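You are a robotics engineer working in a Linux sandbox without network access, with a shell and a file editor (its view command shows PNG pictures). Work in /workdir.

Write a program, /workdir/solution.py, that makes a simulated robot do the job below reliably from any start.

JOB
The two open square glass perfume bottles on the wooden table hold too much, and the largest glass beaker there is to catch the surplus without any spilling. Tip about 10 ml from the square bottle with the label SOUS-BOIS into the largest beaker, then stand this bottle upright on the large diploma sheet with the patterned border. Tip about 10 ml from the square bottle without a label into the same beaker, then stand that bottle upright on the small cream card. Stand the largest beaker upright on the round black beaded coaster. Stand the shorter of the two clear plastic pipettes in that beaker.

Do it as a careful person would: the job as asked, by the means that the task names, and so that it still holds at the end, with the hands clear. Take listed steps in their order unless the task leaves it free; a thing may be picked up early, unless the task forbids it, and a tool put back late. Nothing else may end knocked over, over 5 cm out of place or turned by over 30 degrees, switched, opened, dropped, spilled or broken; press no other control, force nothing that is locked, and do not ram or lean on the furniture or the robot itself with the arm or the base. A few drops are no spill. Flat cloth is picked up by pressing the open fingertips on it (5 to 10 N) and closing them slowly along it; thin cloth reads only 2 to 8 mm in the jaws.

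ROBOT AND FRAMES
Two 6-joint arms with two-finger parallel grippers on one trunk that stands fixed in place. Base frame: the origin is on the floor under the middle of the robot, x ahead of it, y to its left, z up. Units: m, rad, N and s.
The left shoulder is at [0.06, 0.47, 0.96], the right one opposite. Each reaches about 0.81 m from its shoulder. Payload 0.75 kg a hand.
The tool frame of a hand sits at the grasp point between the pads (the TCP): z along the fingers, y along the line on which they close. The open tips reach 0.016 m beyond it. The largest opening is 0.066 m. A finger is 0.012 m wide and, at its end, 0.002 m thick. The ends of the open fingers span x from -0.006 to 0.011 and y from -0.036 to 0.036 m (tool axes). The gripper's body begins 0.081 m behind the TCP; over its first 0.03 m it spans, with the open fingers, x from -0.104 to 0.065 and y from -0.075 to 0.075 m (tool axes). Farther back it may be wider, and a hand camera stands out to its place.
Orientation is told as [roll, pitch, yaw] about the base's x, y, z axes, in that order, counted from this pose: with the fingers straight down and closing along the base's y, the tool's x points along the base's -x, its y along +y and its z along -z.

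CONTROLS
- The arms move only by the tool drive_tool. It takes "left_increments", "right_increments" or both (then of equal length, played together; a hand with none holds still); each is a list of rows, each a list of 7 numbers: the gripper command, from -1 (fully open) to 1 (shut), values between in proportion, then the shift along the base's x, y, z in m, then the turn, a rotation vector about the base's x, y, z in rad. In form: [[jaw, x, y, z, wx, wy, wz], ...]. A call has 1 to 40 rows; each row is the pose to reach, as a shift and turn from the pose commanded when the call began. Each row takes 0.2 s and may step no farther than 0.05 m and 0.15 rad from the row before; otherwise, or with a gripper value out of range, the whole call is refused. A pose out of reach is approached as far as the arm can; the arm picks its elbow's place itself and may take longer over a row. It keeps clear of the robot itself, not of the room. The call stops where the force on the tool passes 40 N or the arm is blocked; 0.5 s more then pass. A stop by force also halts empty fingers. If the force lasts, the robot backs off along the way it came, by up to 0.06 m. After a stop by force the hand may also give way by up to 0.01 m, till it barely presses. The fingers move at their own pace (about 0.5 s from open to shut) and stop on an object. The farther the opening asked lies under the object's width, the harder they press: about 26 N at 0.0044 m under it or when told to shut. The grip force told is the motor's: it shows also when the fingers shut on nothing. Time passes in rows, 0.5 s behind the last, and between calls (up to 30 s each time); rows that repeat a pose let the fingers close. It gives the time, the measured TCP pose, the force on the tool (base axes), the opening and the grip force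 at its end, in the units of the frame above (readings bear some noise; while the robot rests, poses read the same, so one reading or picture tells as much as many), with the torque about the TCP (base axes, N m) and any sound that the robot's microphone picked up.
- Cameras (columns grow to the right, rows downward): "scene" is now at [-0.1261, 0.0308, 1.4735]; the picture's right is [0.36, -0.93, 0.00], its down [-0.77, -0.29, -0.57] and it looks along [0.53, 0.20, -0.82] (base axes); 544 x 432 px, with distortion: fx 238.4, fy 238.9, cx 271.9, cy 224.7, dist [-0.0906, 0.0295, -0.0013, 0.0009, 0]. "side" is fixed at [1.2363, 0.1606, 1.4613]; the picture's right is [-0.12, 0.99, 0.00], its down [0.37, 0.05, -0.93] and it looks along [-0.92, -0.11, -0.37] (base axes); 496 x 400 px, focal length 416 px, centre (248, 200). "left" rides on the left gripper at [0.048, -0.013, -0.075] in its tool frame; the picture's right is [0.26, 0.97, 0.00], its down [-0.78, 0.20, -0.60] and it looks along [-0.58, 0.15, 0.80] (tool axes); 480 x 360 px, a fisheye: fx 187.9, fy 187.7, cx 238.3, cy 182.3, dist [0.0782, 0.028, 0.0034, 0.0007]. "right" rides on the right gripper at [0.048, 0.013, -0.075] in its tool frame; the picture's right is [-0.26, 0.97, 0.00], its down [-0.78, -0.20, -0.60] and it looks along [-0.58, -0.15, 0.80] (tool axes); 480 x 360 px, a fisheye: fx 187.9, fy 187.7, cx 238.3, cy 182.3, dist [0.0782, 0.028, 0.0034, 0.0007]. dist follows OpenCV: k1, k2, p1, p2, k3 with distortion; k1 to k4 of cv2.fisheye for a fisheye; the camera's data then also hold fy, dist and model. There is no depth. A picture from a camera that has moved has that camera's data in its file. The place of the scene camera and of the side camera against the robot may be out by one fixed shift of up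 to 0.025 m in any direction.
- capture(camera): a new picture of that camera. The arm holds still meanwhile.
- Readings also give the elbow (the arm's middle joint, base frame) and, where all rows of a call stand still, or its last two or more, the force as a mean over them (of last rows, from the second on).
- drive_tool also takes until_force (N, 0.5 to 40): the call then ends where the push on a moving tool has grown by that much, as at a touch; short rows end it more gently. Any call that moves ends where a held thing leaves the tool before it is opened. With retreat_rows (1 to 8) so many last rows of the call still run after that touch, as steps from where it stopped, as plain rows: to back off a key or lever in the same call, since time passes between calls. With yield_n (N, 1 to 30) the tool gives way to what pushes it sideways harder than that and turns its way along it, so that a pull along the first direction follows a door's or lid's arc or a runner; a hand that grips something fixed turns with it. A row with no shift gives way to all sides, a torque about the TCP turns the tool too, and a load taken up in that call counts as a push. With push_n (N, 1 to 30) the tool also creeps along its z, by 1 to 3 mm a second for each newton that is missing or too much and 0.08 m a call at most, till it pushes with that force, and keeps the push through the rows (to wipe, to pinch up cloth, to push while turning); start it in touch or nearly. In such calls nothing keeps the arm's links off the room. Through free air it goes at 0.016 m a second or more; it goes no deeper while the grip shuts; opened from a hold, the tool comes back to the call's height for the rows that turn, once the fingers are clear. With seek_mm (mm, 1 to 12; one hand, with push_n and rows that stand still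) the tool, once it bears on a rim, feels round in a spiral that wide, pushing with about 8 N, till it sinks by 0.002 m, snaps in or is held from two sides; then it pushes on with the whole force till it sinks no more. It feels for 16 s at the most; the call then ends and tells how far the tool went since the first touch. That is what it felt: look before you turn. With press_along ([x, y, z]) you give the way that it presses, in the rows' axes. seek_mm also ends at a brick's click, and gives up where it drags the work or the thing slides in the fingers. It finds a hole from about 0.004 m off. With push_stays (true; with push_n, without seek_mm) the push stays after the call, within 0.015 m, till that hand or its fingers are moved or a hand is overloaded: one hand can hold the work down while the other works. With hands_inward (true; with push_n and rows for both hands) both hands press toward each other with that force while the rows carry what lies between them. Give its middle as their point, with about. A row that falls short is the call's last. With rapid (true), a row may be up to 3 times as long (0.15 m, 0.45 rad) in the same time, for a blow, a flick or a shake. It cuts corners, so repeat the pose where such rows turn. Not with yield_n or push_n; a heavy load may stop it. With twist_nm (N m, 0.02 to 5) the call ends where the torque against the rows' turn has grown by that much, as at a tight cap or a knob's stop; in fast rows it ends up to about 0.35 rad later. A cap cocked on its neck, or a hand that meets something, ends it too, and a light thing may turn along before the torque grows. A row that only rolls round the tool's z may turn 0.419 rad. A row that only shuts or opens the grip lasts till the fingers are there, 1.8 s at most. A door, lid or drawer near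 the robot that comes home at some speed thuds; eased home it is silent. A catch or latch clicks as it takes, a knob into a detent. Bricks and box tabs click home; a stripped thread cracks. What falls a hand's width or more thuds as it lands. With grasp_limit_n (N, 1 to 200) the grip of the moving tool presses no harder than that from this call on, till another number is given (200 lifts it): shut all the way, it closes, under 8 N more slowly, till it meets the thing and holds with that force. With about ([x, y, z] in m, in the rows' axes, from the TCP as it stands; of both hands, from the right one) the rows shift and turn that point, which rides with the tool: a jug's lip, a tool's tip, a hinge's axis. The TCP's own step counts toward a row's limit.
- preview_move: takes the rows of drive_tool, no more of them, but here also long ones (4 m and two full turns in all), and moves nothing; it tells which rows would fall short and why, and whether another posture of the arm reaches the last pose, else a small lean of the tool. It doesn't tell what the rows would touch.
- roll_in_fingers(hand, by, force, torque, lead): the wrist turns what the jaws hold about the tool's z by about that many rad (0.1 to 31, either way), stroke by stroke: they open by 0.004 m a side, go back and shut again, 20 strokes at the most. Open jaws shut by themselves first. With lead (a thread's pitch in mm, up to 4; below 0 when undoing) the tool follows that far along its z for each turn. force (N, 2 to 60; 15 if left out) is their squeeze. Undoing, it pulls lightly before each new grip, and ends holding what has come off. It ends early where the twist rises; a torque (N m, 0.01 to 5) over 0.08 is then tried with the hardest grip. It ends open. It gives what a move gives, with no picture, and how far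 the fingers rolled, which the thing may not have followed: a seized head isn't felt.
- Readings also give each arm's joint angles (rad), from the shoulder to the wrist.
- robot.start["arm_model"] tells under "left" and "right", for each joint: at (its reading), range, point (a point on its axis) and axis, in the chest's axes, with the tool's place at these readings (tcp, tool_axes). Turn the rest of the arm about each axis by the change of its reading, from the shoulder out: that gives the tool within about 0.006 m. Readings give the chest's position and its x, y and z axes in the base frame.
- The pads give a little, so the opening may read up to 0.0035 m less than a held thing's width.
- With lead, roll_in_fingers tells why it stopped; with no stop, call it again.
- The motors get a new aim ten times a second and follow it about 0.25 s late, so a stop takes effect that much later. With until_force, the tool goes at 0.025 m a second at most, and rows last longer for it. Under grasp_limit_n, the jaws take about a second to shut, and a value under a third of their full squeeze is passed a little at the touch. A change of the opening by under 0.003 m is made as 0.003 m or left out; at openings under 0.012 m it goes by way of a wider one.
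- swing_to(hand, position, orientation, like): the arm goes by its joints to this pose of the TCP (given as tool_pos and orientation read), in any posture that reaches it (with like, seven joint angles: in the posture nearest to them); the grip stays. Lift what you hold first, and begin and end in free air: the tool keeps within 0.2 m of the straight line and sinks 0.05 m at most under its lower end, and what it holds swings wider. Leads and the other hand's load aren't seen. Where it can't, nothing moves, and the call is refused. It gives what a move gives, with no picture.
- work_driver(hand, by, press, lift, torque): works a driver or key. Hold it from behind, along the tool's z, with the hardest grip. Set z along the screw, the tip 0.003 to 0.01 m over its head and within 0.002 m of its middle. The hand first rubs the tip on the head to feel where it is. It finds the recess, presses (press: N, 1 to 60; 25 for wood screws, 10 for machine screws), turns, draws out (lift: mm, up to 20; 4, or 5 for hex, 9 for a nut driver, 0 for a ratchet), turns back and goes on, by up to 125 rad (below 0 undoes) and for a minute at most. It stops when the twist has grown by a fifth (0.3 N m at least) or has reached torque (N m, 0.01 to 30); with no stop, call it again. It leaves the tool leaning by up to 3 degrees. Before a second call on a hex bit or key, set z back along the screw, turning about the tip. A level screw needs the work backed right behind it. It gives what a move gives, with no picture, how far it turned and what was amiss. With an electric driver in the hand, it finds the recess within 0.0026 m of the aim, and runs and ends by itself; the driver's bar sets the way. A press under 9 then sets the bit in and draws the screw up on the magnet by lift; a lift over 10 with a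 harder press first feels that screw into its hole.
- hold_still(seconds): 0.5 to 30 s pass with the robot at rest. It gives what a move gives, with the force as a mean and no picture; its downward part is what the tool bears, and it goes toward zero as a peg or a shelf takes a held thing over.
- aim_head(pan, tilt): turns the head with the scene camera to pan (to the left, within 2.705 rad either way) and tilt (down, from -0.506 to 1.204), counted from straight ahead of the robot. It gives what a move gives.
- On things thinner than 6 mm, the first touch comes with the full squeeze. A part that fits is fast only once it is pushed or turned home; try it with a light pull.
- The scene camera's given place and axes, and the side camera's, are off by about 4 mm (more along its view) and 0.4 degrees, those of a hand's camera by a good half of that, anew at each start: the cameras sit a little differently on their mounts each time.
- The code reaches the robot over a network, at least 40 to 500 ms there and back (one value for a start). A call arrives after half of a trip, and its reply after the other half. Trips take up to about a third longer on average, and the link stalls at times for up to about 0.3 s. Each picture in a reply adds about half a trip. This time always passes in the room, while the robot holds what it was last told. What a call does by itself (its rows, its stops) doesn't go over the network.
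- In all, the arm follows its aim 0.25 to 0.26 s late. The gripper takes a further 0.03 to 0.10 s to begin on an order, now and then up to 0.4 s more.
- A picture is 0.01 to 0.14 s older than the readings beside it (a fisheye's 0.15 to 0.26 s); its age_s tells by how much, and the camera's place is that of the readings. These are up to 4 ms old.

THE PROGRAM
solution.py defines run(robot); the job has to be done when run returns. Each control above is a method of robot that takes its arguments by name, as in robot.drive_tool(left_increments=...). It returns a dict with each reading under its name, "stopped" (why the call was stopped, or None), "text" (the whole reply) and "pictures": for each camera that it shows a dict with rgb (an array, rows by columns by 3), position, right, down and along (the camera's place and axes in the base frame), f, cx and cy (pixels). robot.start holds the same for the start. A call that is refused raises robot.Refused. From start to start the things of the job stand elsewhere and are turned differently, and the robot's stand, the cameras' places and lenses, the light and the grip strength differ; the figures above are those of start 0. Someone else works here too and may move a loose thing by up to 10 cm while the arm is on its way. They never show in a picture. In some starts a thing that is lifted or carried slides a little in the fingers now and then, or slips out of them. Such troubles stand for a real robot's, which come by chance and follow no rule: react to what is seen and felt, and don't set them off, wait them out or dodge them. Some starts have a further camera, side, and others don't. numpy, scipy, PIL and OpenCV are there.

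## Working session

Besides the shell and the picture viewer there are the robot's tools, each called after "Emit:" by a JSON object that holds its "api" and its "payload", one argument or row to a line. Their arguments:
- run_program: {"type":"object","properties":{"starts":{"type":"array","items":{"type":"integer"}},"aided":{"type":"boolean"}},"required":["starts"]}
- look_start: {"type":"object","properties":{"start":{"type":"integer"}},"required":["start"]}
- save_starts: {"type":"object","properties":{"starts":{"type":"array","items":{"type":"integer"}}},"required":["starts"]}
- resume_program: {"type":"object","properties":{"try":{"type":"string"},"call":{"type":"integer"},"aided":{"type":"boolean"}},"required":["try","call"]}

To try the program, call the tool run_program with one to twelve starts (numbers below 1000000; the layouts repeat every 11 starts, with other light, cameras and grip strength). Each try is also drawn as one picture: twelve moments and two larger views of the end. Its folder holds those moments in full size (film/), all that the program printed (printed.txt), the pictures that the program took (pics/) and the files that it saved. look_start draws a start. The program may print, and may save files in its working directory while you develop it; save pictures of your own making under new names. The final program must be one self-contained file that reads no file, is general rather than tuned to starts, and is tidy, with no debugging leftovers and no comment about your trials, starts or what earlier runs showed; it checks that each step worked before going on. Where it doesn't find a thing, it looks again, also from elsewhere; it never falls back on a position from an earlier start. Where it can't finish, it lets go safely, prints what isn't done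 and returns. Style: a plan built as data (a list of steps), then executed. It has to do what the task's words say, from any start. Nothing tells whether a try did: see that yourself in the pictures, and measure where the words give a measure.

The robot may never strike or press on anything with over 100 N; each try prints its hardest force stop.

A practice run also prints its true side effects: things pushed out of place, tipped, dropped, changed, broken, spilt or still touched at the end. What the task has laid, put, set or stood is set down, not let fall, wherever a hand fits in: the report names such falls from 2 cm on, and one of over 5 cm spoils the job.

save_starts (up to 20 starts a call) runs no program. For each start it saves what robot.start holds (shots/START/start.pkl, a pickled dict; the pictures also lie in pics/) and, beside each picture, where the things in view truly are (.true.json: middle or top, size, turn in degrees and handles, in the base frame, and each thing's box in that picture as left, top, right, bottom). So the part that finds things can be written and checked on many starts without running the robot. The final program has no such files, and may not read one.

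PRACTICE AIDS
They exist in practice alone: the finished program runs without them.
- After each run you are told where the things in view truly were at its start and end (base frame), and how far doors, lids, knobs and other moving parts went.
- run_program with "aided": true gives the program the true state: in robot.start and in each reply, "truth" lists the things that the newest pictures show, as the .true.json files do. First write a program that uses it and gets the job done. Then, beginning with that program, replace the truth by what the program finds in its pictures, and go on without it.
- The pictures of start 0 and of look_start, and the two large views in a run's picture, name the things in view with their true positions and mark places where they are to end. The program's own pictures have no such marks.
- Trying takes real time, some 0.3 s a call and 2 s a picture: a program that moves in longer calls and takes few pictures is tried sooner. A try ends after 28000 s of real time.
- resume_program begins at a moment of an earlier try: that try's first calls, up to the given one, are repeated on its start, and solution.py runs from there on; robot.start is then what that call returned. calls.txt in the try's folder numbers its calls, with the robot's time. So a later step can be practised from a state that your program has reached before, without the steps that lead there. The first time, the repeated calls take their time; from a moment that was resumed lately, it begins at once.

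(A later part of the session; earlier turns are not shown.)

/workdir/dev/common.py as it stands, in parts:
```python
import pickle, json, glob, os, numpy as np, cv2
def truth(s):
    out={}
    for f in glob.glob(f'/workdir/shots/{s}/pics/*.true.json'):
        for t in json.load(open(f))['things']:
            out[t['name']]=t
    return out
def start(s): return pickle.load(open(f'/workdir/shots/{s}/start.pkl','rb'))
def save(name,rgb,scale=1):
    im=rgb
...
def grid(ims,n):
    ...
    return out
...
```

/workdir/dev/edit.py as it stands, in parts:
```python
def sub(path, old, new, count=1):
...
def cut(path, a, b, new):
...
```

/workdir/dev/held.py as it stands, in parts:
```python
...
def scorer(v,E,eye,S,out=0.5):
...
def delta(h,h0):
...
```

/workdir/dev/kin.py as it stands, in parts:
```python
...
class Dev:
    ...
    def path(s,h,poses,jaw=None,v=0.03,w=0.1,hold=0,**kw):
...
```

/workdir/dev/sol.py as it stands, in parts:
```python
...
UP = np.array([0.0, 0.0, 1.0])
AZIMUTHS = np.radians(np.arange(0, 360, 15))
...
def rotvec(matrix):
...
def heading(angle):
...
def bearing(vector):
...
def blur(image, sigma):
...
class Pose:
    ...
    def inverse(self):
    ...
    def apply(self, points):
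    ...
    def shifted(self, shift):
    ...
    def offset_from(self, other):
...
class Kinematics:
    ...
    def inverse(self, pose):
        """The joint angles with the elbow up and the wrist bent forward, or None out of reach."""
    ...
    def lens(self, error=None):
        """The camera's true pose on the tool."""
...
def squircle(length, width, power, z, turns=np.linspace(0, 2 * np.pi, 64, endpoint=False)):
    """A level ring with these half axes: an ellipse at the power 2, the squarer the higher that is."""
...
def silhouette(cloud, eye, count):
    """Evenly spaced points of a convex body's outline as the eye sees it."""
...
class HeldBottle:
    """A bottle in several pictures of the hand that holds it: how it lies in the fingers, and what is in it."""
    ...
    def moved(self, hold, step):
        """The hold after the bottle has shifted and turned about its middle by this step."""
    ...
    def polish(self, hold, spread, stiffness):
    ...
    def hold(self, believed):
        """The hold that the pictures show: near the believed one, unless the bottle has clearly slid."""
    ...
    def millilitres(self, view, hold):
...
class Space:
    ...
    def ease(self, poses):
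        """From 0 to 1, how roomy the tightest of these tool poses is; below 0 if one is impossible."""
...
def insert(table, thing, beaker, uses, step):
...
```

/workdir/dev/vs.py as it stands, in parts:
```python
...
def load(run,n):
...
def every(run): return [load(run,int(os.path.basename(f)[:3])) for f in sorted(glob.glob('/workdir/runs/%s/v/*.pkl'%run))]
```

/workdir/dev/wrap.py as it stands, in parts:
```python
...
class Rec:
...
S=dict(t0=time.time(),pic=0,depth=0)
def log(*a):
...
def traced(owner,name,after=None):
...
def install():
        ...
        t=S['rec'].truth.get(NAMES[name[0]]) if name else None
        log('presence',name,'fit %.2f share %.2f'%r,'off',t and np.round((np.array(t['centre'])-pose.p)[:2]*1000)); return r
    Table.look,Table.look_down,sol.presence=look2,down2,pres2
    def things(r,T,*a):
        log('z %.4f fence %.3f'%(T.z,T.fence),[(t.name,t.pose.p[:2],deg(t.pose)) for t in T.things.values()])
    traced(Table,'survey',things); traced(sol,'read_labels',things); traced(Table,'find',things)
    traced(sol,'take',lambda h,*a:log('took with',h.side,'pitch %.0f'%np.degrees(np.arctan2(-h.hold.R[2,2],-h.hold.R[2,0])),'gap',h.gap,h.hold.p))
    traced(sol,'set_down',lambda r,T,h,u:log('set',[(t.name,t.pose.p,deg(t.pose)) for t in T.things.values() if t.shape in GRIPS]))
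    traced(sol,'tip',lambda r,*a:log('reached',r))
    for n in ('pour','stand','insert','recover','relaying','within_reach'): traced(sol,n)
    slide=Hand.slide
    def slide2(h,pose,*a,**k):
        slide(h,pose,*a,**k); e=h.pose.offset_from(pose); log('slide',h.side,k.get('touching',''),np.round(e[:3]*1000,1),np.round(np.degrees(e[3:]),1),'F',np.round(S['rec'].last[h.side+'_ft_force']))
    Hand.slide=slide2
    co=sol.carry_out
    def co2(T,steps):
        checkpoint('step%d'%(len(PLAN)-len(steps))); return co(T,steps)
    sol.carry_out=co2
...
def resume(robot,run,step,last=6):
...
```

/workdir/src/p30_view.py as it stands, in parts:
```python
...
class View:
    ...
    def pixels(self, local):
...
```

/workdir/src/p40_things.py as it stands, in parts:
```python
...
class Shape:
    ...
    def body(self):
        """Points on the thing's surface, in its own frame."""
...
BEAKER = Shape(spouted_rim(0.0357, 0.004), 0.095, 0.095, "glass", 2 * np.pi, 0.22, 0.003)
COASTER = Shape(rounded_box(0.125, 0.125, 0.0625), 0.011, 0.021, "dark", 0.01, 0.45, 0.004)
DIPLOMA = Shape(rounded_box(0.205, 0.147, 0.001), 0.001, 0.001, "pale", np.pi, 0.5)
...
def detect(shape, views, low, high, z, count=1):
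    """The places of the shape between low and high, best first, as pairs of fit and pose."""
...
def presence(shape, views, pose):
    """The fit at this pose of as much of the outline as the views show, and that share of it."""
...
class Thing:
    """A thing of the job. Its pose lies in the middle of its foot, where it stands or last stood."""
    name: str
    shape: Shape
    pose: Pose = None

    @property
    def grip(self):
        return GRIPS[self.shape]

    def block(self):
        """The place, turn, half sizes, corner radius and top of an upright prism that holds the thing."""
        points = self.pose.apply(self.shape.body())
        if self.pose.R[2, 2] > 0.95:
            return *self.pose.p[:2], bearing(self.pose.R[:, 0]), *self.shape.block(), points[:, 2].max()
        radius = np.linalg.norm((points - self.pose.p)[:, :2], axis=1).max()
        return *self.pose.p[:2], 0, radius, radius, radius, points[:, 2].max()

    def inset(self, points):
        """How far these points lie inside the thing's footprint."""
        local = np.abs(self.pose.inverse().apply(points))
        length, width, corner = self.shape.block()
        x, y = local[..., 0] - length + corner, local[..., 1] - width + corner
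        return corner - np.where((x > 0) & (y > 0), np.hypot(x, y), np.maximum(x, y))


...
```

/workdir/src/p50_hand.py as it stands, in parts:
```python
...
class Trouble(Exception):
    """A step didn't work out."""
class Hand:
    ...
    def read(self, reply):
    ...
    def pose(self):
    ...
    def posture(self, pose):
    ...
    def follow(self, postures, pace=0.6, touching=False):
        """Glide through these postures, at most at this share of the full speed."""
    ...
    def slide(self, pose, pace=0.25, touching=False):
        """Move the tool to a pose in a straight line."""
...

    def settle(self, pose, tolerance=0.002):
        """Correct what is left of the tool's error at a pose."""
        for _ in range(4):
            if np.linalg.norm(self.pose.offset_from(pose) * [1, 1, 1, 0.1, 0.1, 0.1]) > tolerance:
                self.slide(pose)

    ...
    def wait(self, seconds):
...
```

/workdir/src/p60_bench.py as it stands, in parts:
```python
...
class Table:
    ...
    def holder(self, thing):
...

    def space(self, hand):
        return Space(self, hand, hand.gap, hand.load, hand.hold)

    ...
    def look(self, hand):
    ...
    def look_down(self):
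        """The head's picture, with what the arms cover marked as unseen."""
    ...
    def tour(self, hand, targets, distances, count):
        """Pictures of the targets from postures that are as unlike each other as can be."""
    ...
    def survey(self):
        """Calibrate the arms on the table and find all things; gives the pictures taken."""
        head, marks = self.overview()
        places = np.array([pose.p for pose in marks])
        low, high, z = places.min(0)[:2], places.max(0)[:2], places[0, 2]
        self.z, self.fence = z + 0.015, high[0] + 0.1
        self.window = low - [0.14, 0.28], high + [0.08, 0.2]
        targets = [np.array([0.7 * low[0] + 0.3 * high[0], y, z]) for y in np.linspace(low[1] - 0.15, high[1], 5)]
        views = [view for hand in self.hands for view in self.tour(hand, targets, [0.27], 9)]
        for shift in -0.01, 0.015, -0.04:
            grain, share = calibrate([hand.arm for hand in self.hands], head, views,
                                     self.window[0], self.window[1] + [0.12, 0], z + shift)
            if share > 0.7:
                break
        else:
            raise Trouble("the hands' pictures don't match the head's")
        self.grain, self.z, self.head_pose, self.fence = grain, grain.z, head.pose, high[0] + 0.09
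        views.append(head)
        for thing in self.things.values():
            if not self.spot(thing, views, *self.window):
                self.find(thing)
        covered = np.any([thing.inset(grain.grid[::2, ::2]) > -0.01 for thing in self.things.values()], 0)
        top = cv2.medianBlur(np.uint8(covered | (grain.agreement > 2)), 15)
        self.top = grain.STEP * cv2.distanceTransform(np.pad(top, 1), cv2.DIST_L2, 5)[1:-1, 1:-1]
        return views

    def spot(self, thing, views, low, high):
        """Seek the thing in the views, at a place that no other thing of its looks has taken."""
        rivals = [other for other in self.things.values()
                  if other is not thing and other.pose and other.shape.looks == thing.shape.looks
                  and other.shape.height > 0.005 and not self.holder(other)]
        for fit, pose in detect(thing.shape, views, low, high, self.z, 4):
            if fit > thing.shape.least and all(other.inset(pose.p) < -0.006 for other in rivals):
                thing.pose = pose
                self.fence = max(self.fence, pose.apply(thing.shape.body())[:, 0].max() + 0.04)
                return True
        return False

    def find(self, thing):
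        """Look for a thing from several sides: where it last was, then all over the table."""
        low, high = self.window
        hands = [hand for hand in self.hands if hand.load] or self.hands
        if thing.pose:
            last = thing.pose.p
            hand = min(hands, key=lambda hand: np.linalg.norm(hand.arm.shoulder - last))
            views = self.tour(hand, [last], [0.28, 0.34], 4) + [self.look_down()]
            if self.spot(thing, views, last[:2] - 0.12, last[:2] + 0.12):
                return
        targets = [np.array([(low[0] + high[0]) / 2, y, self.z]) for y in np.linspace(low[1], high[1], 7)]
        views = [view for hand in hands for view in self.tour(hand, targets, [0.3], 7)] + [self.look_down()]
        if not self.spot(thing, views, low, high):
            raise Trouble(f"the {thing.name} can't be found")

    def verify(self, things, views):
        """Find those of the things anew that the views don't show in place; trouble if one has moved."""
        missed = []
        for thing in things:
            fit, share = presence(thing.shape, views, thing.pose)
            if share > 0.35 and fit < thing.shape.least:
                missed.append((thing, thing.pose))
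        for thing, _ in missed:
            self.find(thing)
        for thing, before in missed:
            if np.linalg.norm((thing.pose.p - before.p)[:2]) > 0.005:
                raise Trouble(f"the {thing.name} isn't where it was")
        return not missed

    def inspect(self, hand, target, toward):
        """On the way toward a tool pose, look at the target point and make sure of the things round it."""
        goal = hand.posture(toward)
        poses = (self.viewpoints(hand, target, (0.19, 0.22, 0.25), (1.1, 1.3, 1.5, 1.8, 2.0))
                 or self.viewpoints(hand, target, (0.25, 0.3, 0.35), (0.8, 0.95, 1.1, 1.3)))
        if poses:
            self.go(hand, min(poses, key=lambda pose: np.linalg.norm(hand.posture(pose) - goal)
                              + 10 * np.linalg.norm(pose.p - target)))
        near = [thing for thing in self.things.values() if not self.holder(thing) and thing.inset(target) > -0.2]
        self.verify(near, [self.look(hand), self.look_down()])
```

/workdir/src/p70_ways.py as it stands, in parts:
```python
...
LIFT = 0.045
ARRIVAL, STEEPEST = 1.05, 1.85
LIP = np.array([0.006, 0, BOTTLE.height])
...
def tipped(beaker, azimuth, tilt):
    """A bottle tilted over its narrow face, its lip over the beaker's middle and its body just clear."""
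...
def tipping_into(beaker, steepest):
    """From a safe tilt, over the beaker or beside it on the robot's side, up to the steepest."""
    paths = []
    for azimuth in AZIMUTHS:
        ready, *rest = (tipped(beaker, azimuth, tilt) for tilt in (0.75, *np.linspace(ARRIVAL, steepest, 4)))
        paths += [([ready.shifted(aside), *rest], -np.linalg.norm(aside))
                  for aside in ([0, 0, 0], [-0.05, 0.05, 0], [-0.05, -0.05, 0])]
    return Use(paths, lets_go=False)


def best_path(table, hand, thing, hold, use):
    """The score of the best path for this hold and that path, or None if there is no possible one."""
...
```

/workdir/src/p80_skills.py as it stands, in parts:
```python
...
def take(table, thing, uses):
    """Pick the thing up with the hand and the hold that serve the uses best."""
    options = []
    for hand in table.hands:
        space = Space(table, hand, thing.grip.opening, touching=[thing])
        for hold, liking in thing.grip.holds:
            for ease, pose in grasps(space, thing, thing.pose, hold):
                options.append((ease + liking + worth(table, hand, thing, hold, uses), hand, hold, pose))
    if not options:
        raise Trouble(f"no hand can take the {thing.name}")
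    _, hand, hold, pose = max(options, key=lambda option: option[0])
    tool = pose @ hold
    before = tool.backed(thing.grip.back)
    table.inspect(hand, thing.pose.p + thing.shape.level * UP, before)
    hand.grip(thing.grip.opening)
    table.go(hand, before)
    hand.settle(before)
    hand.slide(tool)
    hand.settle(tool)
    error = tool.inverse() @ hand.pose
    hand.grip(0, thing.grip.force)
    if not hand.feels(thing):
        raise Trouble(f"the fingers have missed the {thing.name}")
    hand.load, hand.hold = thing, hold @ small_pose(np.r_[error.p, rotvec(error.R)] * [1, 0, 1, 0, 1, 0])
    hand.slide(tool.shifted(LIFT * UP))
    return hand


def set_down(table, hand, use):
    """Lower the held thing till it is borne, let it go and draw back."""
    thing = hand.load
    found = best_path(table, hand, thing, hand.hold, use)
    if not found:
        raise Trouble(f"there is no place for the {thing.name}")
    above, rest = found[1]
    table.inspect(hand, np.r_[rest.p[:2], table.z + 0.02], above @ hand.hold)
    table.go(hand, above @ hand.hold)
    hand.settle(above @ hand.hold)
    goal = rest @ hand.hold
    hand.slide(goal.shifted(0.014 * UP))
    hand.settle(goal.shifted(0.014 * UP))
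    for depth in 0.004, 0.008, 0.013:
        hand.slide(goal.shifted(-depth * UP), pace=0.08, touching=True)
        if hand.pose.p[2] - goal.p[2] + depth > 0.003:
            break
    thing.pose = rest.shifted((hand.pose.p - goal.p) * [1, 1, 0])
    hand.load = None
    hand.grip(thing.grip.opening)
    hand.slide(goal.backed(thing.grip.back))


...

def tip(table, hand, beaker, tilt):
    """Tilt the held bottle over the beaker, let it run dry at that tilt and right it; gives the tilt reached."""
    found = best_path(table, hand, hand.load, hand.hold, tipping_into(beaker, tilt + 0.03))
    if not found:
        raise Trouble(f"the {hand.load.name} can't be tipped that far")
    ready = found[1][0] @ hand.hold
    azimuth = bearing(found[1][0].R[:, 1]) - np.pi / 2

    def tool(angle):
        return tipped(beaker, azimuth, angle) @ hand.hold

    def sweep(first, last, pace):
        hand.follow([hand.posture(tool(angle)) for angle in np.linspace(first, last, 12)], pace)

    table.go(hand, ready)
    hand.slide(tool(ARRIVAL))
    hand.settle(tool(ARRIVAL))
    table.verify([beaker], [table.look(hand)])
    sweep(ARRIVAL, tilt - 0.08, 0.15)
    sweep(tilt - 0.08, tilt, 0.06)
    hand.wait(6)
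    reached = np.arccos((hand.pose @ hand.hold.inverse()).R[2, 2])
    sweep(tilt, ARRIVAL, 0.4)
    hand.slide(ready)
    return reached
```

```bash
cd /workdir/dev; python - <<'E'
from edit import *
sub('p40_things.py','"dark", 0.01, 0.45, 0.004)','"dark", 0.01, 0.45, 0.007)')
sub('p40_things.py','''    """A thing of the job. Its pose lies in the middle of its foot, where it stands or last stood."""
    name: str
    shape: Shape
    pose: Pose = None
''','''    """A thing of the job. Its pose lies in the middle of its foot, where it stands or last stood.

    filled is how many ml it held before anything was poured from it.
    """
    name: str
    shape: Shape
    pose: Pose = None
    filled: float = None
''')
cut('p50_hand.py','    def settle(','    def grip(','''    def settle(self, pose, tolerance=0.002, touching=False):
        """Correct what is left of the tool's error at a pose."""
        for _ in range(3):
            if np.linalg.norm(self.pose.offset_from(pose) * [1, 1, 1, 0.1, 0.1, 0.1]) > tolerance:
                self.slide(pose, touching=touching)

    def lower(self, pose):
        """Go down in short steps, to this pose and a little past it, till the load is borne."""
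        lags = [0.002]
        for height in np.arange(0.015, -0.016, -0.005):
            self.slide(pose.shifted(height * UP), touching=True)
            lags.append(self.pose.p[2] - pose.p[2] - height)
            if len(lags) > 2 and lags[-1] > max(min(lags), 0) + 0.0035:
                return

''')
cut('p60_bench.py','    def spot(','    def inspect(','''    def spot(self, thing, views, low, high):
        """The thing's pose in the views, at a place that no other thing of its looks has taken, or None."""
        rivals = [other for other in self.things.values()
                  if other is not thing and other.pose and other.shape.looks == thing.shape.looks
                  and other.shape.height > 0.005 and not self.holder(other)]
        return next((pose for fit, pose in detect(thing.shape, views, low, high, self.level_of(thing), 4)
                     if fit > thing.shape.least and all(other.inset(pose.p) < -0.006 for other in rivals)), None)

    def level_of(self, thing):
        return thing.pose.p[2] if thing.pose else self.z

    def place(self, thing, pose):
        """Note the thing's pose, if there is one, and tell whether there is."""
        if pose:
            thing.pose = pose
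            self.fence = max(self.fence, pose.apply(thing.shape.body())[:, 0].max() + 0.04)
        return bool(pose)

    def find(self, thing):
        """Look for a thing from several sides: where it last was, then all over the table."""
        low, high = self.window
        hands = [hand for hand in self.hands if hand.load] or self.hands
        if thing.pose:
            last = thing.pose.p
            hand = min(hands, key=lambda hand: np.linalg.norm(hand.arm.shoulder - last))
            views = self.tour(hand, [last], [0.28, 0.34], 4) + [self.look_down()]
            if self.place(thing, self.spot(thing, views, last[:2] - 0.12, last[:2] + 0.12)):
                return
        targets = [np.array([(low[0] + high[0]) / 2, y, self.z]) for y in np.linspace(low[1], high[1], 7)]
        views = [view for hand in hands for view in self.tour(hand, targets, [0.3], 7)] + [self.look_down()]
        if not self.place(thing, self.spot(thing, views, low, high)):
            raise Trouble(f"the {thing.name} can't be found")

    def in_place(self, thing, views, closely):
        """Whether the views let the thing be where it is believed; closely, also nowhere better round there."""
        fit, share = presence(thing.shape, views, thing.pose)
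        if share > 0.2 and fit < 0.85 * thing.shape.least:
            return False
        other = closely and self.spot(thing, views, thing.pose.p[:2] - 0.11, thing.pose.p[:2] + 0.11)
        return (not other or np.linalg.norm(other.p - thing.pose.p) < 0.005
                or presence(thing.shape, views, other)[0] < fit + 0.04)

    def verify(self, target, reach, views):
        """Make sure of the things within reach of the target point; trouble if one of them has moved."""
        missed = [(thing, thing.pose) for thing in self.things.values()
                  if not self.holder(thing) and thing not in self.covered and thing.inset(target) > -reach
                  and not self.in_place(thing, views, thing.inset(target) > 0)]
        for thing, _ in missed:
            self.find(thing)
        for thing, before in missed:
            if np.linalg.norm((thing.pose.p - before.p)[:2]) > 0.005:
                raise Trouble(f"the {thing.name} isn't where it was")
        return not missed

''')
sub('p60_bench.py','''            if not self.spot(thing, views, *self.window):''','''            if not self.place(thing, self.spot(thing, views, *self.window)):''')
sub('p60_bench.py','''        near = [thing for thing in self.things.values() if not self.holder(thing) and thing.inset(target) > -0.2]
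        self.verify(near, [self.look(hand), self.look_down()])''','''        self.verify(target, 0.18, [self.look(hand), self.look_down()])''')
sub('p60_bench.py','''    def space(self, hand):''','''    @property
    def covered(self):
        """The things that others stand on."""
        return [under for under, over in itertools.permutations(self.things.values(), 2)
                if not self.holder(over) and under.shape.height < 0.03 < over.shape.height
                and over.pose.p[2] > under.pose.p[2] and under.inset(over.pose.p) > 0]

    def space(self, hand):''')
sub('p70_ways.py','ARRIVAL, STEEPEST = 1.05, 1.85','GAUGING, STEEPEST = (0.96, 1.13, 1.3), 1.85')
sub('p70_ways.py','np.linspace(ARRIVAL, steepest, 4)','np.linspace(GAUGING[0], steepest, 4)')
sub('p80_skills.py','''    hand.settle(tool)
''','''    hand.settle(tool, 0.0025, touching=True)
''')
cut('p80_skills.py','    hand.settle(above @ hand.hold)','    thing.pose = rest','''    hand.settle(above @ hand.hold, 0.004)
    goal = rest @ hand.hold
    hand.lower(goal)
''')
cut('p80_skills.py','def tip(',None,'''class Pour:
    """The tipping of a held bottle over the beaker."""

    def __init__(self, table, hand, beaker):
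        self.table, self.hand, self.beaker, self.tilt = table, hand, beaker, None
        self.ready = best_path(table, hand, hand.load, hand.hold, tipping_into(beaker, STEEPEST))[1][0]

    def tool(self, tilt):
        return tipped(self.beaker, bearing(self.ready.R[:, 1]) - np.pi / 2, tilt) @ self.hand.hold

    def arrive(self):
        self.table.inspect(self.hand, self.beaker.pose.p + BEAKER.level * UP, self.ready @ self.hand.hold)
        self.table.go(self.hand, self.ready @ self.hand.hold)
        self.tilt = GAUGING[0]
        self.hand.slide(self.tool(self.tilt), 0.4)

    def leave(self):
        self.sweep(GAUGING[0], 0.5)
        self.hand.slide(self.ready @ self.hand.hold, 0.4)

    def sweep(self, tilt, pace):
        if tilt != self.tilt:
            postures = [self.hand.posture(self.tool(angle)) for angle in np.linspace(self.tilt, tilt, 12)[1:]]
            self.tilt = tilt
            self.hand.follow(postures, pace)

    def gauge(self, tilts):
        """Read the hold and the bottle's content anew, from pictures at these tilts; also gives the pictures."""
        views = []
        for tilt in tilts:
            self.sweep(tilt, 0.5)
            views.append(self.table.look(self.hand))
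        bottle = HeldBottle(views, self.hand.arm.lens())
        _, self.hand.hold = bottle.hold(self.hand.hold)
        return np.median([bottle.millilitres(view, self.hand.hold) for view in views]), views

    def tip(self, tilt, seconds):
        self.sweep(tilt, 0.2)
        self.hand.wait(seconds)
''')
s=open('wrap.py').read()
s=s.replace("    traced(sol,'tip',lambda r,*a:log('reached',r))\n","""    traced(Pour,'tip',lambda r,p,*a:log('reached %.1f'%np.degrees(np.arccos((p.hand.pose@p.hand.hold.inverse()).R[2,2])),'lip off',np.round(((p.hand.pose@p.hand.hold.inverse()).apply(LIP)-(p.tool(p.tilt)@p.hand.hold.inverse()).apply(LIP))*1000)))
    hb,ml=HeldBottle.hold,HeldBottle.millilitres
    def hb2(b,h0):
        f,h=hb(b,h0); m=h0@h.inverse(); c=0.0355*UP; log('hold fit %.2f change'%f,np.round(np.r_[(m.apply(c)-c)*1000,np.degrees(rotvec(m.R))],1),'ml',np.round([ml(b,v,h) for v in b.views],1)); return f,h
    HeldBottle.hold=hb2
""")
open('wrap.py','w').write(s)
E
cat > exp4.py <<'E'
from wrap import *
import wrap
def series(T,hand,beaker,seq):
    P=Pour(T,hand,beaker); P.arrive(); P.gauge(GAUGING); log('checkpoint gauge'); 
    for deg,sec in seq:
        poses=[P.tool(a) for a in np.linspace(1.3,np.radians(deg),6)]
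        e=T.space(hand).ease(poses); log('ease',e)
        if e<0: break
        P.tip(np.radians(deg),sec); S['tag']='pouring %d'%deg; T.look(hand); S['tag']=''
        P.gauge(GAUGING[::-1])
    P.leave()
def spill_place(T,hand,beaker):
    for d,a in itertools.product((0.08,0.1,0.13),AZIMUTHS):
        b=replace(beaker,pose=beaker.pose.shifted(d*heading(a)))
        if b.pose.p[0]>T.window[0][0]+0.15 and all(t.inset(b.pose.p)<-0.03 for t in T.things.values() if t.shape.height>0.03 and t is not hand.load) and best_path(T,hand,hand.load,hand.hold,tipping_into(b,1.9)): return b
def go(robot,run,step,seq,spill=False):
    def dose(T,hand,beaker,ml): series(T,hand,spill_place(T,hand,beaker) if spill else beaker,seq)
    sol.dose=dose
    resume(robot,run,step,step+2)
E
python build.py; cat > ../solution.py <<'E'
import sys; sys.path.insert(0,'/workdir/dev')
import exp4
def run(robot): exp4.go(robot,'008_start3',0,[(92,4),(96,1),(96,4),(96,10),(100,4),(104,4),(108,4),(112,4)])
E
grep -n "def tip\|ARRIVAL" ../src/*.py; python -c "import exp4"
```

```text
../src/p70_ways.py:44:def tipped(beaker, azimuth, tilt):
../src/p70_ways.py:51:def tipping_into(beaker, steepest):
../src/p80_skills.py:129:    def tip(self, tilt, seconds):
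```

Emit:
{"api": "resume_program", "payload": {
  "try": "008_start3",
  "call": 39,
  "aided": true
}}

```text
start 3: the program ran to its end; ended at 415 s after 119 calls; force stops 0; side effects: none; picture: runs/009_start3/film.png
truly, at the start (base frame, m): Sous-Bois perfume bottle middle [0.339, 0.031, 0.975], turned -178.0 degrees; large glass beaker middle [0.377, -0.2, 0.988], turned -90.0 degrees; diploma card middle [0.357, 0.212, 0.94], turned -178.0 degrees; unlabelled perfume bottle middle [0.45, 0.062, 0.975], turned 12.0 degrees; scent test card middle [0.47, -0.09, 0.94], turned -90.0 degrees; beaded black coaster middle [0.341, -0.069, 0.951], turned -85.0 degrees; short plastic pipette middle [0.392, -0.249, 0.945], turned -90.0 degrees; perfume bottle cap middle [0.3, 0.35, 0.952], turned -90.0 degrees; long plastic pipette middle [0.475, 0.296, 0.947], turned -177.0 degrees; small glass funnel middle [0.556, 0.167, 0.985], turned -90.0 degrees
truly, at the end (base frame, m): Sous-Bois perfume bottle middle [0.355, 0.191, 0.976], turned -118.0 degrees; large glass beaker middle [0.377, -0.2, 0.988], turned -90.0 degrees; diploma card middle [0.357, 0.212, 0.94], turned -178.0 degrees; unlabelled perfume bottle middle [0.45, 0.062, 0.975], turned 12.0 degrees; scent test card middle [0.47, -0.09, 0.94], turned -90.0 degrees; beaded black coaster middle [0.341, -0.069, 0.951], turned -85.0 degrees; short plastic pipette middle [0.392, -0.249, 0.945], turned -90.0 degrees; perfume bottle cap middle [0.3, 0.35, 0.952], turned -90.0 degrees; long plastic pipette middle [0.475, 0.296, 0.947], turned -177.0 degrees; small glass funnel middle [0.556, 0.167, 0.985], turned -90.0 degrees
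```

```bash
cd /workdir/runs; cut -c1-190 009_start3/log.txt
```

```text
[  39     0    0]  checkpoint step0 call 39
[  39     0    0]  pour labelled bottle beaker
[  39     0    0]    take labelled bottle
[  41   124   19]      look 0 right [0.308 0.014 1.103] 
[  42   124   21]      presence ['diploma'] fit 0.88 share 0.99 off [ 4. -1.]
[  42   124   21]      presence ['card'] fit 0.90 share 1.00 off [ 2. -2.]
[  42   124   22]      presence ['coaster'] fit 0.81 share 1.00 off [ 2. -1.]
[  42   124   22]      presence ['long pipette'] fit 0.65 share 0.93 off [5. 8.]
[  42   124   22]      presence ['labelled bottle'] fit 0.59 share 1.00 off [ 2. -1.]
[  42   124   22]      presence ['plain bottle'] fit 0.49 share 1.00 off [ 1. -2.]
[  45   132   33]      slide right False [-0.4  0.7 -4.3] [-0.5  0.1  0. ] F [ 0. 11. -1.]
[  46   134   36]      slide right False [ 0.3  0.6 -3. ] [-0.3 -0.1  0.1] F [ 2. 15. -2.]
[  47   135   39]      slide right False [ 0.2  0.4 -0.7] [-0.1 -0.2  0. ] F [ 1. 10. -4.]
[  48   138   44]      slide right  [-1.6 -2.6  6.4] [ 0.5  0.2 -0.2] F [ -5. -16.   1.]
[  49   139   46]      slide right True [0.8 0.6 0.8] [ 0.4 -0.1  0.1] F [ -6. -20.  -1.]
[  51   144   57]      slide right  [ 1.6  2.4 -9.3] [-0.6 -0.1  0.4] F [ 0. -1. -9.]
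[  51   144   57]      took with right pitch 35 gap 0.0335 [0.001 0.    0.039]
[  53   153   85]    look 2 right [ 0.453 -0.256  1.149] held err [-0. -3.  1.] tilt 26.7 true 27 yaw 60 true -119.0 gap 0.0332
[  54   153   88]    presence ['card'] fit 0.89 share 1.00 off [ 2. -2.]
[  54   153   88]    presence ['coaster'] fit 0.82 share 1.00 off [ 2. -1.]
[  54   153   88]    presence ['short pipette'] fit 0.78 share 1.00 off [ 2. -1.]
[  54   153   88]    presence ['beaker'] fit 0.67 share 1.00 off [ 0. -1.]
[  56   165  117]    slide right  [ 0.8  0.7 -4. ] [-0.5  0.9  0.6] F [19. 14.  9.]
[  57   165  120]    look 4 right [ 0.403 -0.213  1.09 ] held err [ 1. -2.  1.] tilt 54.5 true 55 yaw 152 true -26.0 gap 0.0332
[  59   168  127]    look 5 right [ 0.403 -0.215  1.092] held err [ 0. -3.  1.] tilt 64.8 true 65 yaw 149 true -28.0 gap 0.0332
[  61   170  140]    look 6 right [ 0.404 -0.214  1.087] held err [-0. -2.  1.] tilt 74.3 true 74 yaw 150 true -25.0 gap 0.0332
[  61   170  141]    hold fit 0.62 change [ 2.8 -1.5 -2.  -0.3  1.   0.3] ml [31.6 30.7 33. ]
[  61   170  141]    checkpoint gauge
[  61   170  141]    ease 0.6432425443967459
[  61   170  141]    tip 1.606 4
[  63   181  181]      reached 91.9 lip off [-2.  0.  1.]
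[  64   181  184]    look 7 right [ 0.4   -0.215  1.082] held err [-2. -3.  3.] tilt 91.9 true 91 yaw -20 true 118.0 gap 0.0332
[  66   184  205]    look 8 right [ 0.403 -0.217  1.092] held err [-2. -3.  4.] tilt 75.1 true 74 yaw 150 true -27.0 gap 0.0332
[  68   186  222]    look 9 right [ 0.404 -0.216  1.095] held err [-1. -4.  4.] tilt 64.5 true 63 yaw 150 true -29.0 gap 0.0332
[  70   188  237]    look 10 right [ 0.401 -0.215  1.098] held err [-0. -4.  4.] tilt 55.2 true 54 yaw 150 true -29.0 gap 0.0332
[  70   188  238]    hold fit 0.64 change [-0.2  0.1 -0.1 -0.1 -0.1 -0.1] ml [ 9.9 31.9 30.9]
[  70   188  238]    ease 0.6383095645443225
[  70   188  238]    tip 1.676 1
[  73   201  307]      reached 95.3 lip off [-1.  0. -2.]
[  74   201  311]    look 11 right [ 0.4   -0.214  1.081] held err [-3. -2.  3.] tilt 95.3 true 94 yaw -33 true 133.0 gap 0.0332
[  76   204  340]    look 12 right [ 0.402 -0.217  1.091] held err [-2. -3.  4.] tilt 75.1 true 74 yaw 149 true -28.0 gap 0.0332
[  78   206  355]    look 13 right [ 0.403 -0.216  1.095] held err [-1. -4.  4.] tilt 65.0 true 64 yaw 150 true -28.0 gap 0.0332
[  80   209  372]    look 14 right [ 0.402 -0.215  1.097] held err [-1. -4.  5.] tilt 54.7 true 54 yaw 150 true -29.0 gap 0.0332
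[  80   209  373]    hold fit 0.64 change [ 0.   0.   0.  -0.1 -0.1 -0.1] ml [ 9.6 29.2 28.2]
[  80   209  373]    ease 0.6383095645443522
[  80   209  373]    tip 1.676 4
[  83   225  453]      reached 95.3 lip off [-2.  1. -2.]
[  84   225  456]    look 15 right [ 0.399 -0.213  1.081] held err [-3. -3.  3.] tilt 95.3 true 94 yaw -35 true 132.0 gap 0.0332
[  86   228  479]    look 16 right [ 0.402 -0.217  1.091] held err [-1. -3.  4.] tilt 75.1 true 74 yaw 150 true -27.0 gap 0.0332
[  88   230  497]    look 17 right [ 0.403 -0.216  1.094] held err [-1. -4.  4.] tilt 65.1 true 64 yaw 149 true -29.0 gap 0.0332
[  90   233  513]    look 18 right [ 0.401 -0.215  1.099] held err [-1. -3.  4.] tilt 54.8 true 54 yaw 151 true -28.0 gap 0.0332
[  90   233  514]    hold fit 0.63 change [ 0.  -0.   0.  -0.  -0.1 -0.1] ml [17.9 11.7 27.2]
[  90   233  514]    ease 0.6383095645443373
[  90   233  514]    tip 1.676 10
[  93   255  586]      reached 95.2 lip off [-1. -0. -1.]
[  94   255  591]    look 19 right [ 0.4   -0.215  1.081] held err [-3. -3.  3.] tilt 95.2 true 94 yaw -31 true 137.0 gap 0.0332
[  96   258  616]    look 20 right [ 0.403 -0.217  1.092] held err [-1. -3.  4.] tilt 75.1 true 74 yaw 149 true -28.0 gap 0.0332
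[  98   261  634]    look 21 right [ 0.402 -0.216  1.093] held err [-1. -4.  4.] tilt 64.9 true 64 yaw 150 true -28.0 gap 0.0332
[ 100   263  647]    look 22 right [ 0.402 -0.215  1.097] held err [-0. -4.  4.] tilt 55.2 true 54 yaw 151 true -28.0 gap 0.0332
[ 100   263  648]    hold fit 0.63 change [-0.2  0.1 -0.  -0.  -0.   0.1] ml [ 9.1 28.4 26.7]
[ 100   263  648]    ease 0.6197929938195497
[ 100   263  648]    tip 1.745 4
[ 103   280  739]      reached 99.0 lip off [-1.  1. -1.]
[ 104   280  743]    look 23 right [ 0.4   -0.213  1.083] held err [-2. -3.  2.] tilt 99.0 true 98 yaw -31 true 142.0 gap 0.0332
[ 106   283  767]    look 24 right [ 0.402 -0.217  1.09 ] held err [-2. -3.  4.] tilt 75.0 true 74 yaw 149 true -28.0 gap 0.0332
[ 108   286  783]    look 25 right [ 0.403 -0.216  1.095] held err [-1. -3.  4.] tilt 65.0 true 64 yaw 150 true -28.0 gap 0.0332
[ 110   288  794]    look 26 right [ 0.401 -0.214  1.097] held err [-0. -5.  4.] tilt 55.2 true 54 yaw 150 true -29.0 gap 0.0332
[ 110   288  795]    hold fit 0.63 change [-0.1  0.1 -0.   0.  -0.   0.1] ml [25.8 23.8 24.1]
[ 110   288  795]    ease 0.6463961461547006
[ 110   288  795]    tip 1.815 4
[ 113   306  896]      reached 102.9 lip off [-2. -0. -1.]
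[ 114   306  901]    look 27 right [ 0.398 -0.214  1.084] held err [-3. -2.  2.] tilt 102.9 true 102 yaw -32 true 144.0 gap 0.0332
[ 116   309  925]    look 28 right [ 0.403 -0.217  1.091] held err [-2. -3.  3.] tilt 75.2 true 74 yaw 150 true -28.0 gap 0.0332
[ 118   312  943]    look 29 right [ 0.403 -0.216  1.094] held err [-1. -3.  4.] tilt 64.5 true 64 yaw 149 true -30.0 gap 0.0332
[ 120   314  953]    look 30 right [ 0.402 -0.215  1.097] held err [-1. -4.  4.] tilt 55.5 true 55 yaw 150 true -29.0 gap 0.0332
[ 120   314  954]    hold fit 0.63 change [ 0.1  0.1  0.  -0.  -0.   0.1] ml [ 9.5 20.4 20. ]
[ 120   314  954]    ease 0.6853936323621378
[ 120   314  954]    tip 1.885 4
[ 123   332 1045]      reached 107.0 lip off [-2.  0. -3.]
[ 124   332 1048]    look 31 right [ 0.397 -0.213  1.084] held err [-4. -2.  2.] tilt 107.0 true 106 yaw -32 true 145.0 gap 0.0332
[ 126   336 1072]    look 32 right [ 0.404 -0.219  1.09 ] held err [-1. -3.  4.] tilt 75.0 true 74 yaw 151 true -27.0 gap 0.0332
[ 128   339 1082]    look 33 right [ 0.403 -0.215  1.095] held err [-1. -4.  4.] tilt 65.0 true 64 yaw 150 true -29.0 gap 0.0332
[ 130   341 1091]    look 34 right [ 0.402 -0.214  1.097] held err [-0. -4.  4.] tilt 54.9 true 54 yaw 150 true -30.0 gap 0.0332
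[ 130   341 1092]    hold fit 0.63 change [ 0.2 -0.   0.   0.  -0.  -0.1] ml [15.8 17.1 16. ]
[ 130   341 1092]    ease 0.6331938149694907
[ 130   341 1092]    tip 1.955 4
[ 133   360 1174]      reached 111.0 lip off [-2. -0. -2.]
[ 134   360 1178]    look 35 right [ 0.396 -0.212  1.087] held err [-3. -2.  2.] tilt 111.0 true 110 yaw -30 true 147.0 gap 0.0332
[ 136   364 1207]    look 36 right [ 0.403 -0.218  1.088] held err [-1. -3.  3.] tilt 74.7 true 74 yaw 152 true -26.0 gap 0.0332
[ 138   367 1216]    look 37 right [ 0.404 -0.216  1.095] held err [-1. -4.  4.] tilt 65.0 true 64 yaw 150 true -29.0 gap 0.0332
[ 140   369 1223]    look 38 right [ 0.401 -0.214  1.096] held err [-1. -4.  4.] tilt 55.2 true 54 yaw 150 true -29.0 gap 0.0332
[ 140   369 1224]    hold fit 0.63 change [ 0.1 -0.   0.   0.  -0.  -0.1] ml [11.3 13.5 12.3]
[ 141   373 1233]    slide right  [ 0.5 -0.4  0.2] [ 0.2  0.  -0.3] F [-18. -11. -14.]
[ 141   373 1233]  checkpoint step1 call 141
[ 141   373 1233]  stand labelled bottle diploma
[ 141   373 1233]    set_down right
[ 144   384 1261]      look 39 right [0.424 0.026 1.119] held err [-0. -5.  3.] tilt 11.8 true 11 yaw 60 true -120.0 gap 0.0332
[ 145   384 1263]      presence ['diploma'] fit 0.87 share 1.00 off [ 4. -1.]
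[ 145   384 1264]      presence ['long pipette'] fit 0.74 share 1.00 off [5. 8.]
[ 145   384 1265]      presence ['plain bottle'] fit 0.56 share 1.00 off [ 1. -2.]
[ 147   393 1285]      slide right True [ 0.1  0.3 -1.7] [ 0.1  0.2 -0.1] F [0. 1. 4.]
[ 148   394 1289]      slide right True [-0.1  0.5 -1. ] [ 0.2  0.1 -0. ] F [ 3. 10.  4.]
[ 149   396 1293]      slide right True [0.1 0.8 1.6] [0.3 0.1 0. ] F [2. 7. 5.]
[ 150   397 1298]      slide right True [ 0.1  0.5 -1.3] [0.3 0.  0.1] F [ 4. 10.  8.]
[ 151   399 1303]      slide right True [0.5 1.5 3.2] [ 0.8 -0.4  0.1] F [ 8. 16. 10.]
[ 152   400 1308]      slide right True [0.6 1.9 7.7] [ 1.2 -0.9  0.3] F [ 0. -2.  4.]
[ 154   405 1320]      slide right  [ 2.6  1.2 -8.5] [-0.5  0.3 -0.2] F [10. 24.  2.]
[ 154   405 1320]      set [('short pipette', array([ 0.39 , -0.248,  0.939]), 0), ('beaker', array([ 0.377, -0.199,  0.939]), -91), ('labelled bottle', array([0.354, 0.196, 0.94 ]), 62), ('
[ 156   407 1327]    look 41 right [0.306 0.093 1.129] 
[ 157   407 1330]    presence ['long pipette'] fit 0.66 share 1.00 off [5. 8.]
[ 157   407 1330]    presence ['labelled bottle'] fit 0.48 share 1.00 off [ 1. -5.]
[ 157   407 1331]    presence ['plain bottle'] fit 0.52 share 1.00 off [ 1. -2.]
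[ 158   415 1344]  end
```

```bash
cd /workdir/dev; cat > t_show.py <<'E'
from vs import *
def lines(H,hold):
    eye=hold@H.lens; L=[silhouette(H.BODY,eye,110),silhouette(H.COLLAR,eye,44),*H.CREASES]
    return H.views[0].pixels(eye.inverse().apply(np.concatenate(L)))
def show(H,holds,k=3,raw=None):
    base=np.dstack([np.uint8(np.clip(np.hypot(*blur(H.edges,0.8).transpose(2,0,1))*280,0,255))]*3) if raw is None else raw
    im=cv2.resize(base,None,fx=k,fy=k,interpolation=cv2.INTER_CUBIC)
    for h,c in zip(holds,((255,0,0),(0,255,0))):
        for p in lines(H,h): cv2.circle(im,(int(p[0]*k+1),int(p[1]*k+1)),2,c,-1)
    return im[45*k:285*k,150*k:320*k]
if __name__=='__main__':
    V=[load('009_start3',n) for n in (4,5,6)]; H=HeldBottle(V,V[0].d['lens']); h0=V[0].d['hold']
    f,h=H.hold(h0); f0,h1=H.polish(h0,np.array([1.2, 1, 0.7, 8, 5, 12]) / 1000, np.full(6, 0.004)); print(f,f0)
    ims=[show(H,[h1]),show(H,[h]),show(H,[])]+[show(H,[],raw=v.rgb) for v in V]
    save('a',grid(ims,3))
E
OMP_NUM_THREADS=1 python t_show.py
```

```text
0.616148232193708 0.5702592820748894
```

View /workdir/view/a.png

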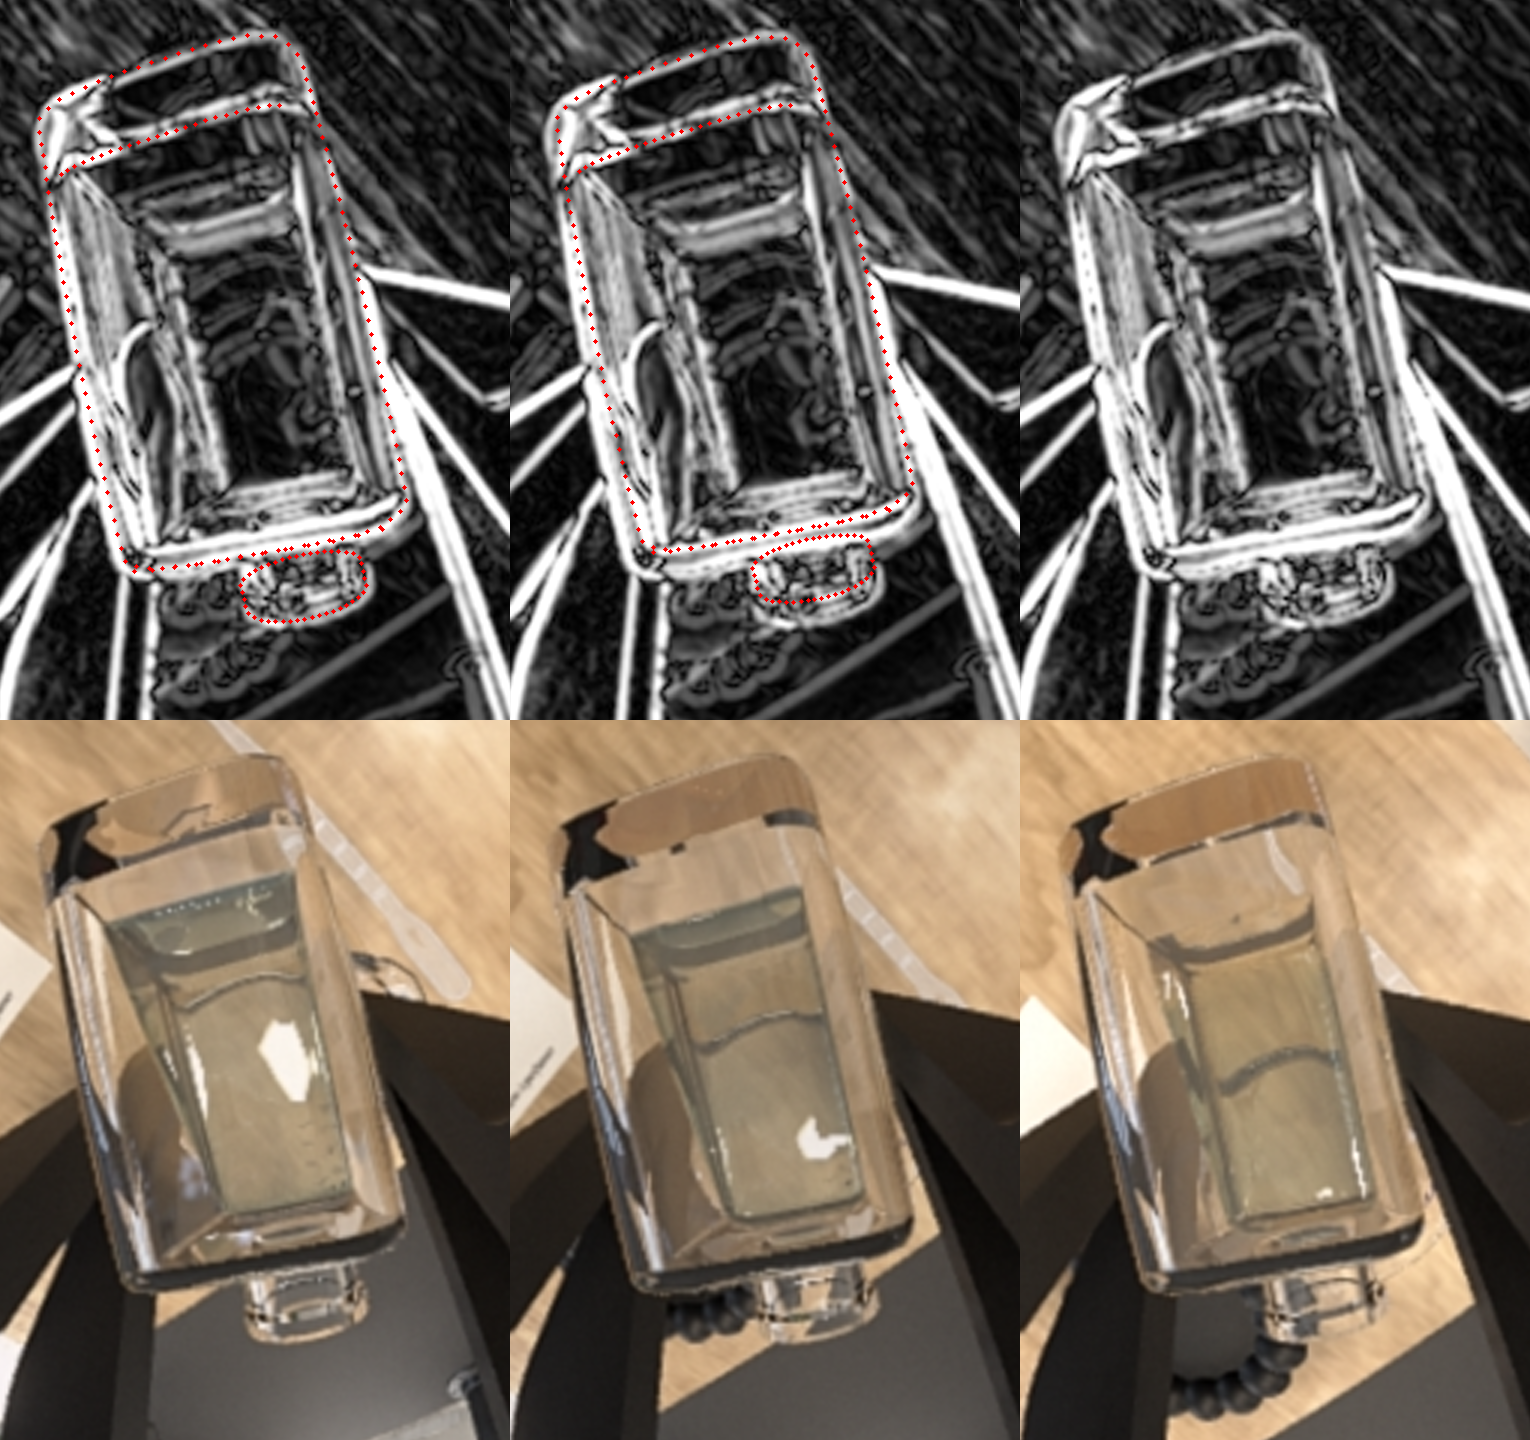

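```bash
cd /workdir/dev; cat > t_mod3.py <<'E'
from vs import *
from held import delta
def setmodel(P):
    P={k:v*(1 if k=='n' else 1e-3) for k,v in P.items()}; a,b,n=P['a'],P['b'],P['n']; H=HeldBottle
    H.BODY=np.concatenate([squircle(a-i,b-i,n,z) for i,z in ((P['foot'],0),(0,P['foot']),(0,P['top']-P['sh']),(P['sh'],P['top']))]+[squircle(0.009,0.009,2,P['zn'])])
    H.COLLAR=np.concatenate([squircle(P['cr'],P['cr'],2,z) for z in (P['c0'],P['c1'])])
    T=np.pi+np.linspace(-0.45,0.45,24); T2=np.pi+np.linspace(-0.42,0.42,16)
    H.CREASES=[squircle(P['fa'],P['fa']-a+b,n,P['zf'],T),squircle(a,b,n,P['zs'],T2),squircle(a-0.001,b-0.001,n,P['zi'],T2)]
if __name__=='__main__':
    D=[]
    for run,b,tags in (('008_start0','labelled bottle',0),('008_start0','plain bottle',0),('008_start3','labelled bottle',0),('008_start3','plain bottle',0),('008_start2','labelled bottle',1),('008_start2','plain bottle',1),('009_start3','labelled bottle',0)):
        V=[v for v in every(run) if v.d.get('load')==b and (not tags or v.tag.startswith('gauge 0'))]
        D.append([HeldBottle(V,V[0].d['lens']),V[0].d['hold'],V[0].d['hold']])
    P={'a': 28.9, 'b': 17.15, 'n': 6.6, 'foot': 1.1, 'top': 55.7, 'sh': 1.4, 'zf': 9.5, 'fa': 28.0, 'zs': 55.4, 'cr': 9.45, 'c0': 67.0, 'c1': 71.1,'zn':58.5,'zi':53}
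    for it in range(4):
        setmodel(P)
        for d in D: f,d[2]=d[0].polish(d[1],np.array([1.2, 1, 0.5, 8, 4, 12]) / 1000, np.full(6, 0.004))
        def total(P): setmodel(P); return np.mean([d[0].scorer(d[2],0.8)(np.zeros((1,6)))[0] for d in D])
        for k in ['zi']+list(P):
            C=[P[k]+s for s in np.linspace(-1.5,1.5,11)*(1 if it<1 else 0.4) if P[k]+s>0]
            P[k]=C[int(np.argmax([total({**P,k:c}) for c in C]))]
        print(it,'%.3f'%total(P),{k:round(float(x),2) for k,x in P.items()})
    for d in D: print(np.round(delta(d[2],d[1]),1))
    from t_show import show
    save('a',grid([show(d[0],[d[2]]) for d in D[1:]],3))
E
time OMP_NUM_THREADS=1 OPENBLAS_NUM_THREADS=1 python t_mod3.py
```

```text
0 0.529 {'a': 28.6, 'b': 17.15, 'n': 6.9, 'foot': 0.8, 'top': 55.7, 'sh': 1.1, 'zf': 9.5, 'fa': 28.0, 'zs': 55.1, 'cr': 9.45, 'c0': 67.0, 'c1': 70.8, 'zn': 58.8, 'zi': 53.6}
1 0.536 {'a': 28.48, 'b': 17.15, 'n': 7.02, 'foot': 0.68, 'top': 55.58, 'sh': 0.98, 'zf': 9.5, 'fa': 28.0, 'zs': 55.22, 'cr': 9.57, 'c0': 66.88, 'c1': 70.92, 'zn': 58.92, 'zi': 53.72}
2 0.539 {'a': 28.36, 'b': 17.15, 'n': 7.02, 'foot': 0.56, 'top': 55.58, 'sh': 0.98, 'zf': 9.5, 'fa': 28.0, 'zs': 55.22, 'cr': 9.57, 'c0': 66.88, 'c1': 70.92, 'zn': 58.68, 'zi': 53.84}
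3 0.538 {'a': 28.36, 'b': 17.15, 'n': 7.02, 'foot': 0.56, 'top': 55.58, 'sh': 0.86, 'zf': 9.5, 'fa': 28.0, 'zs': 55.34, 'cr': 9.57, 'c0': 66.88, 'c1': 70.92, 'zn': 58.68, 'zi': 53.84}
[-0.1  0.7  0.4  0.4  0.1 -0.6]
[ 1.   0.9  0.4 -0.1  0.1 -0.4]
[-0.1 -1.4  0.1  0.1 -0.   0.2]
[-1.1 -1.2 -0.3  0.1 -0.2  0.1]
[ 1.3 -1.3  0.3 -0.2  0.   0.1]
[ 2.3 -1.1  0.8  0.   0.1 -0.1]
[ 0.1 -1.3 -0.2 -0.1 -0.1  0.3]
real	0m45.266s
user	0m35.034s
sys	0m10.053s
```

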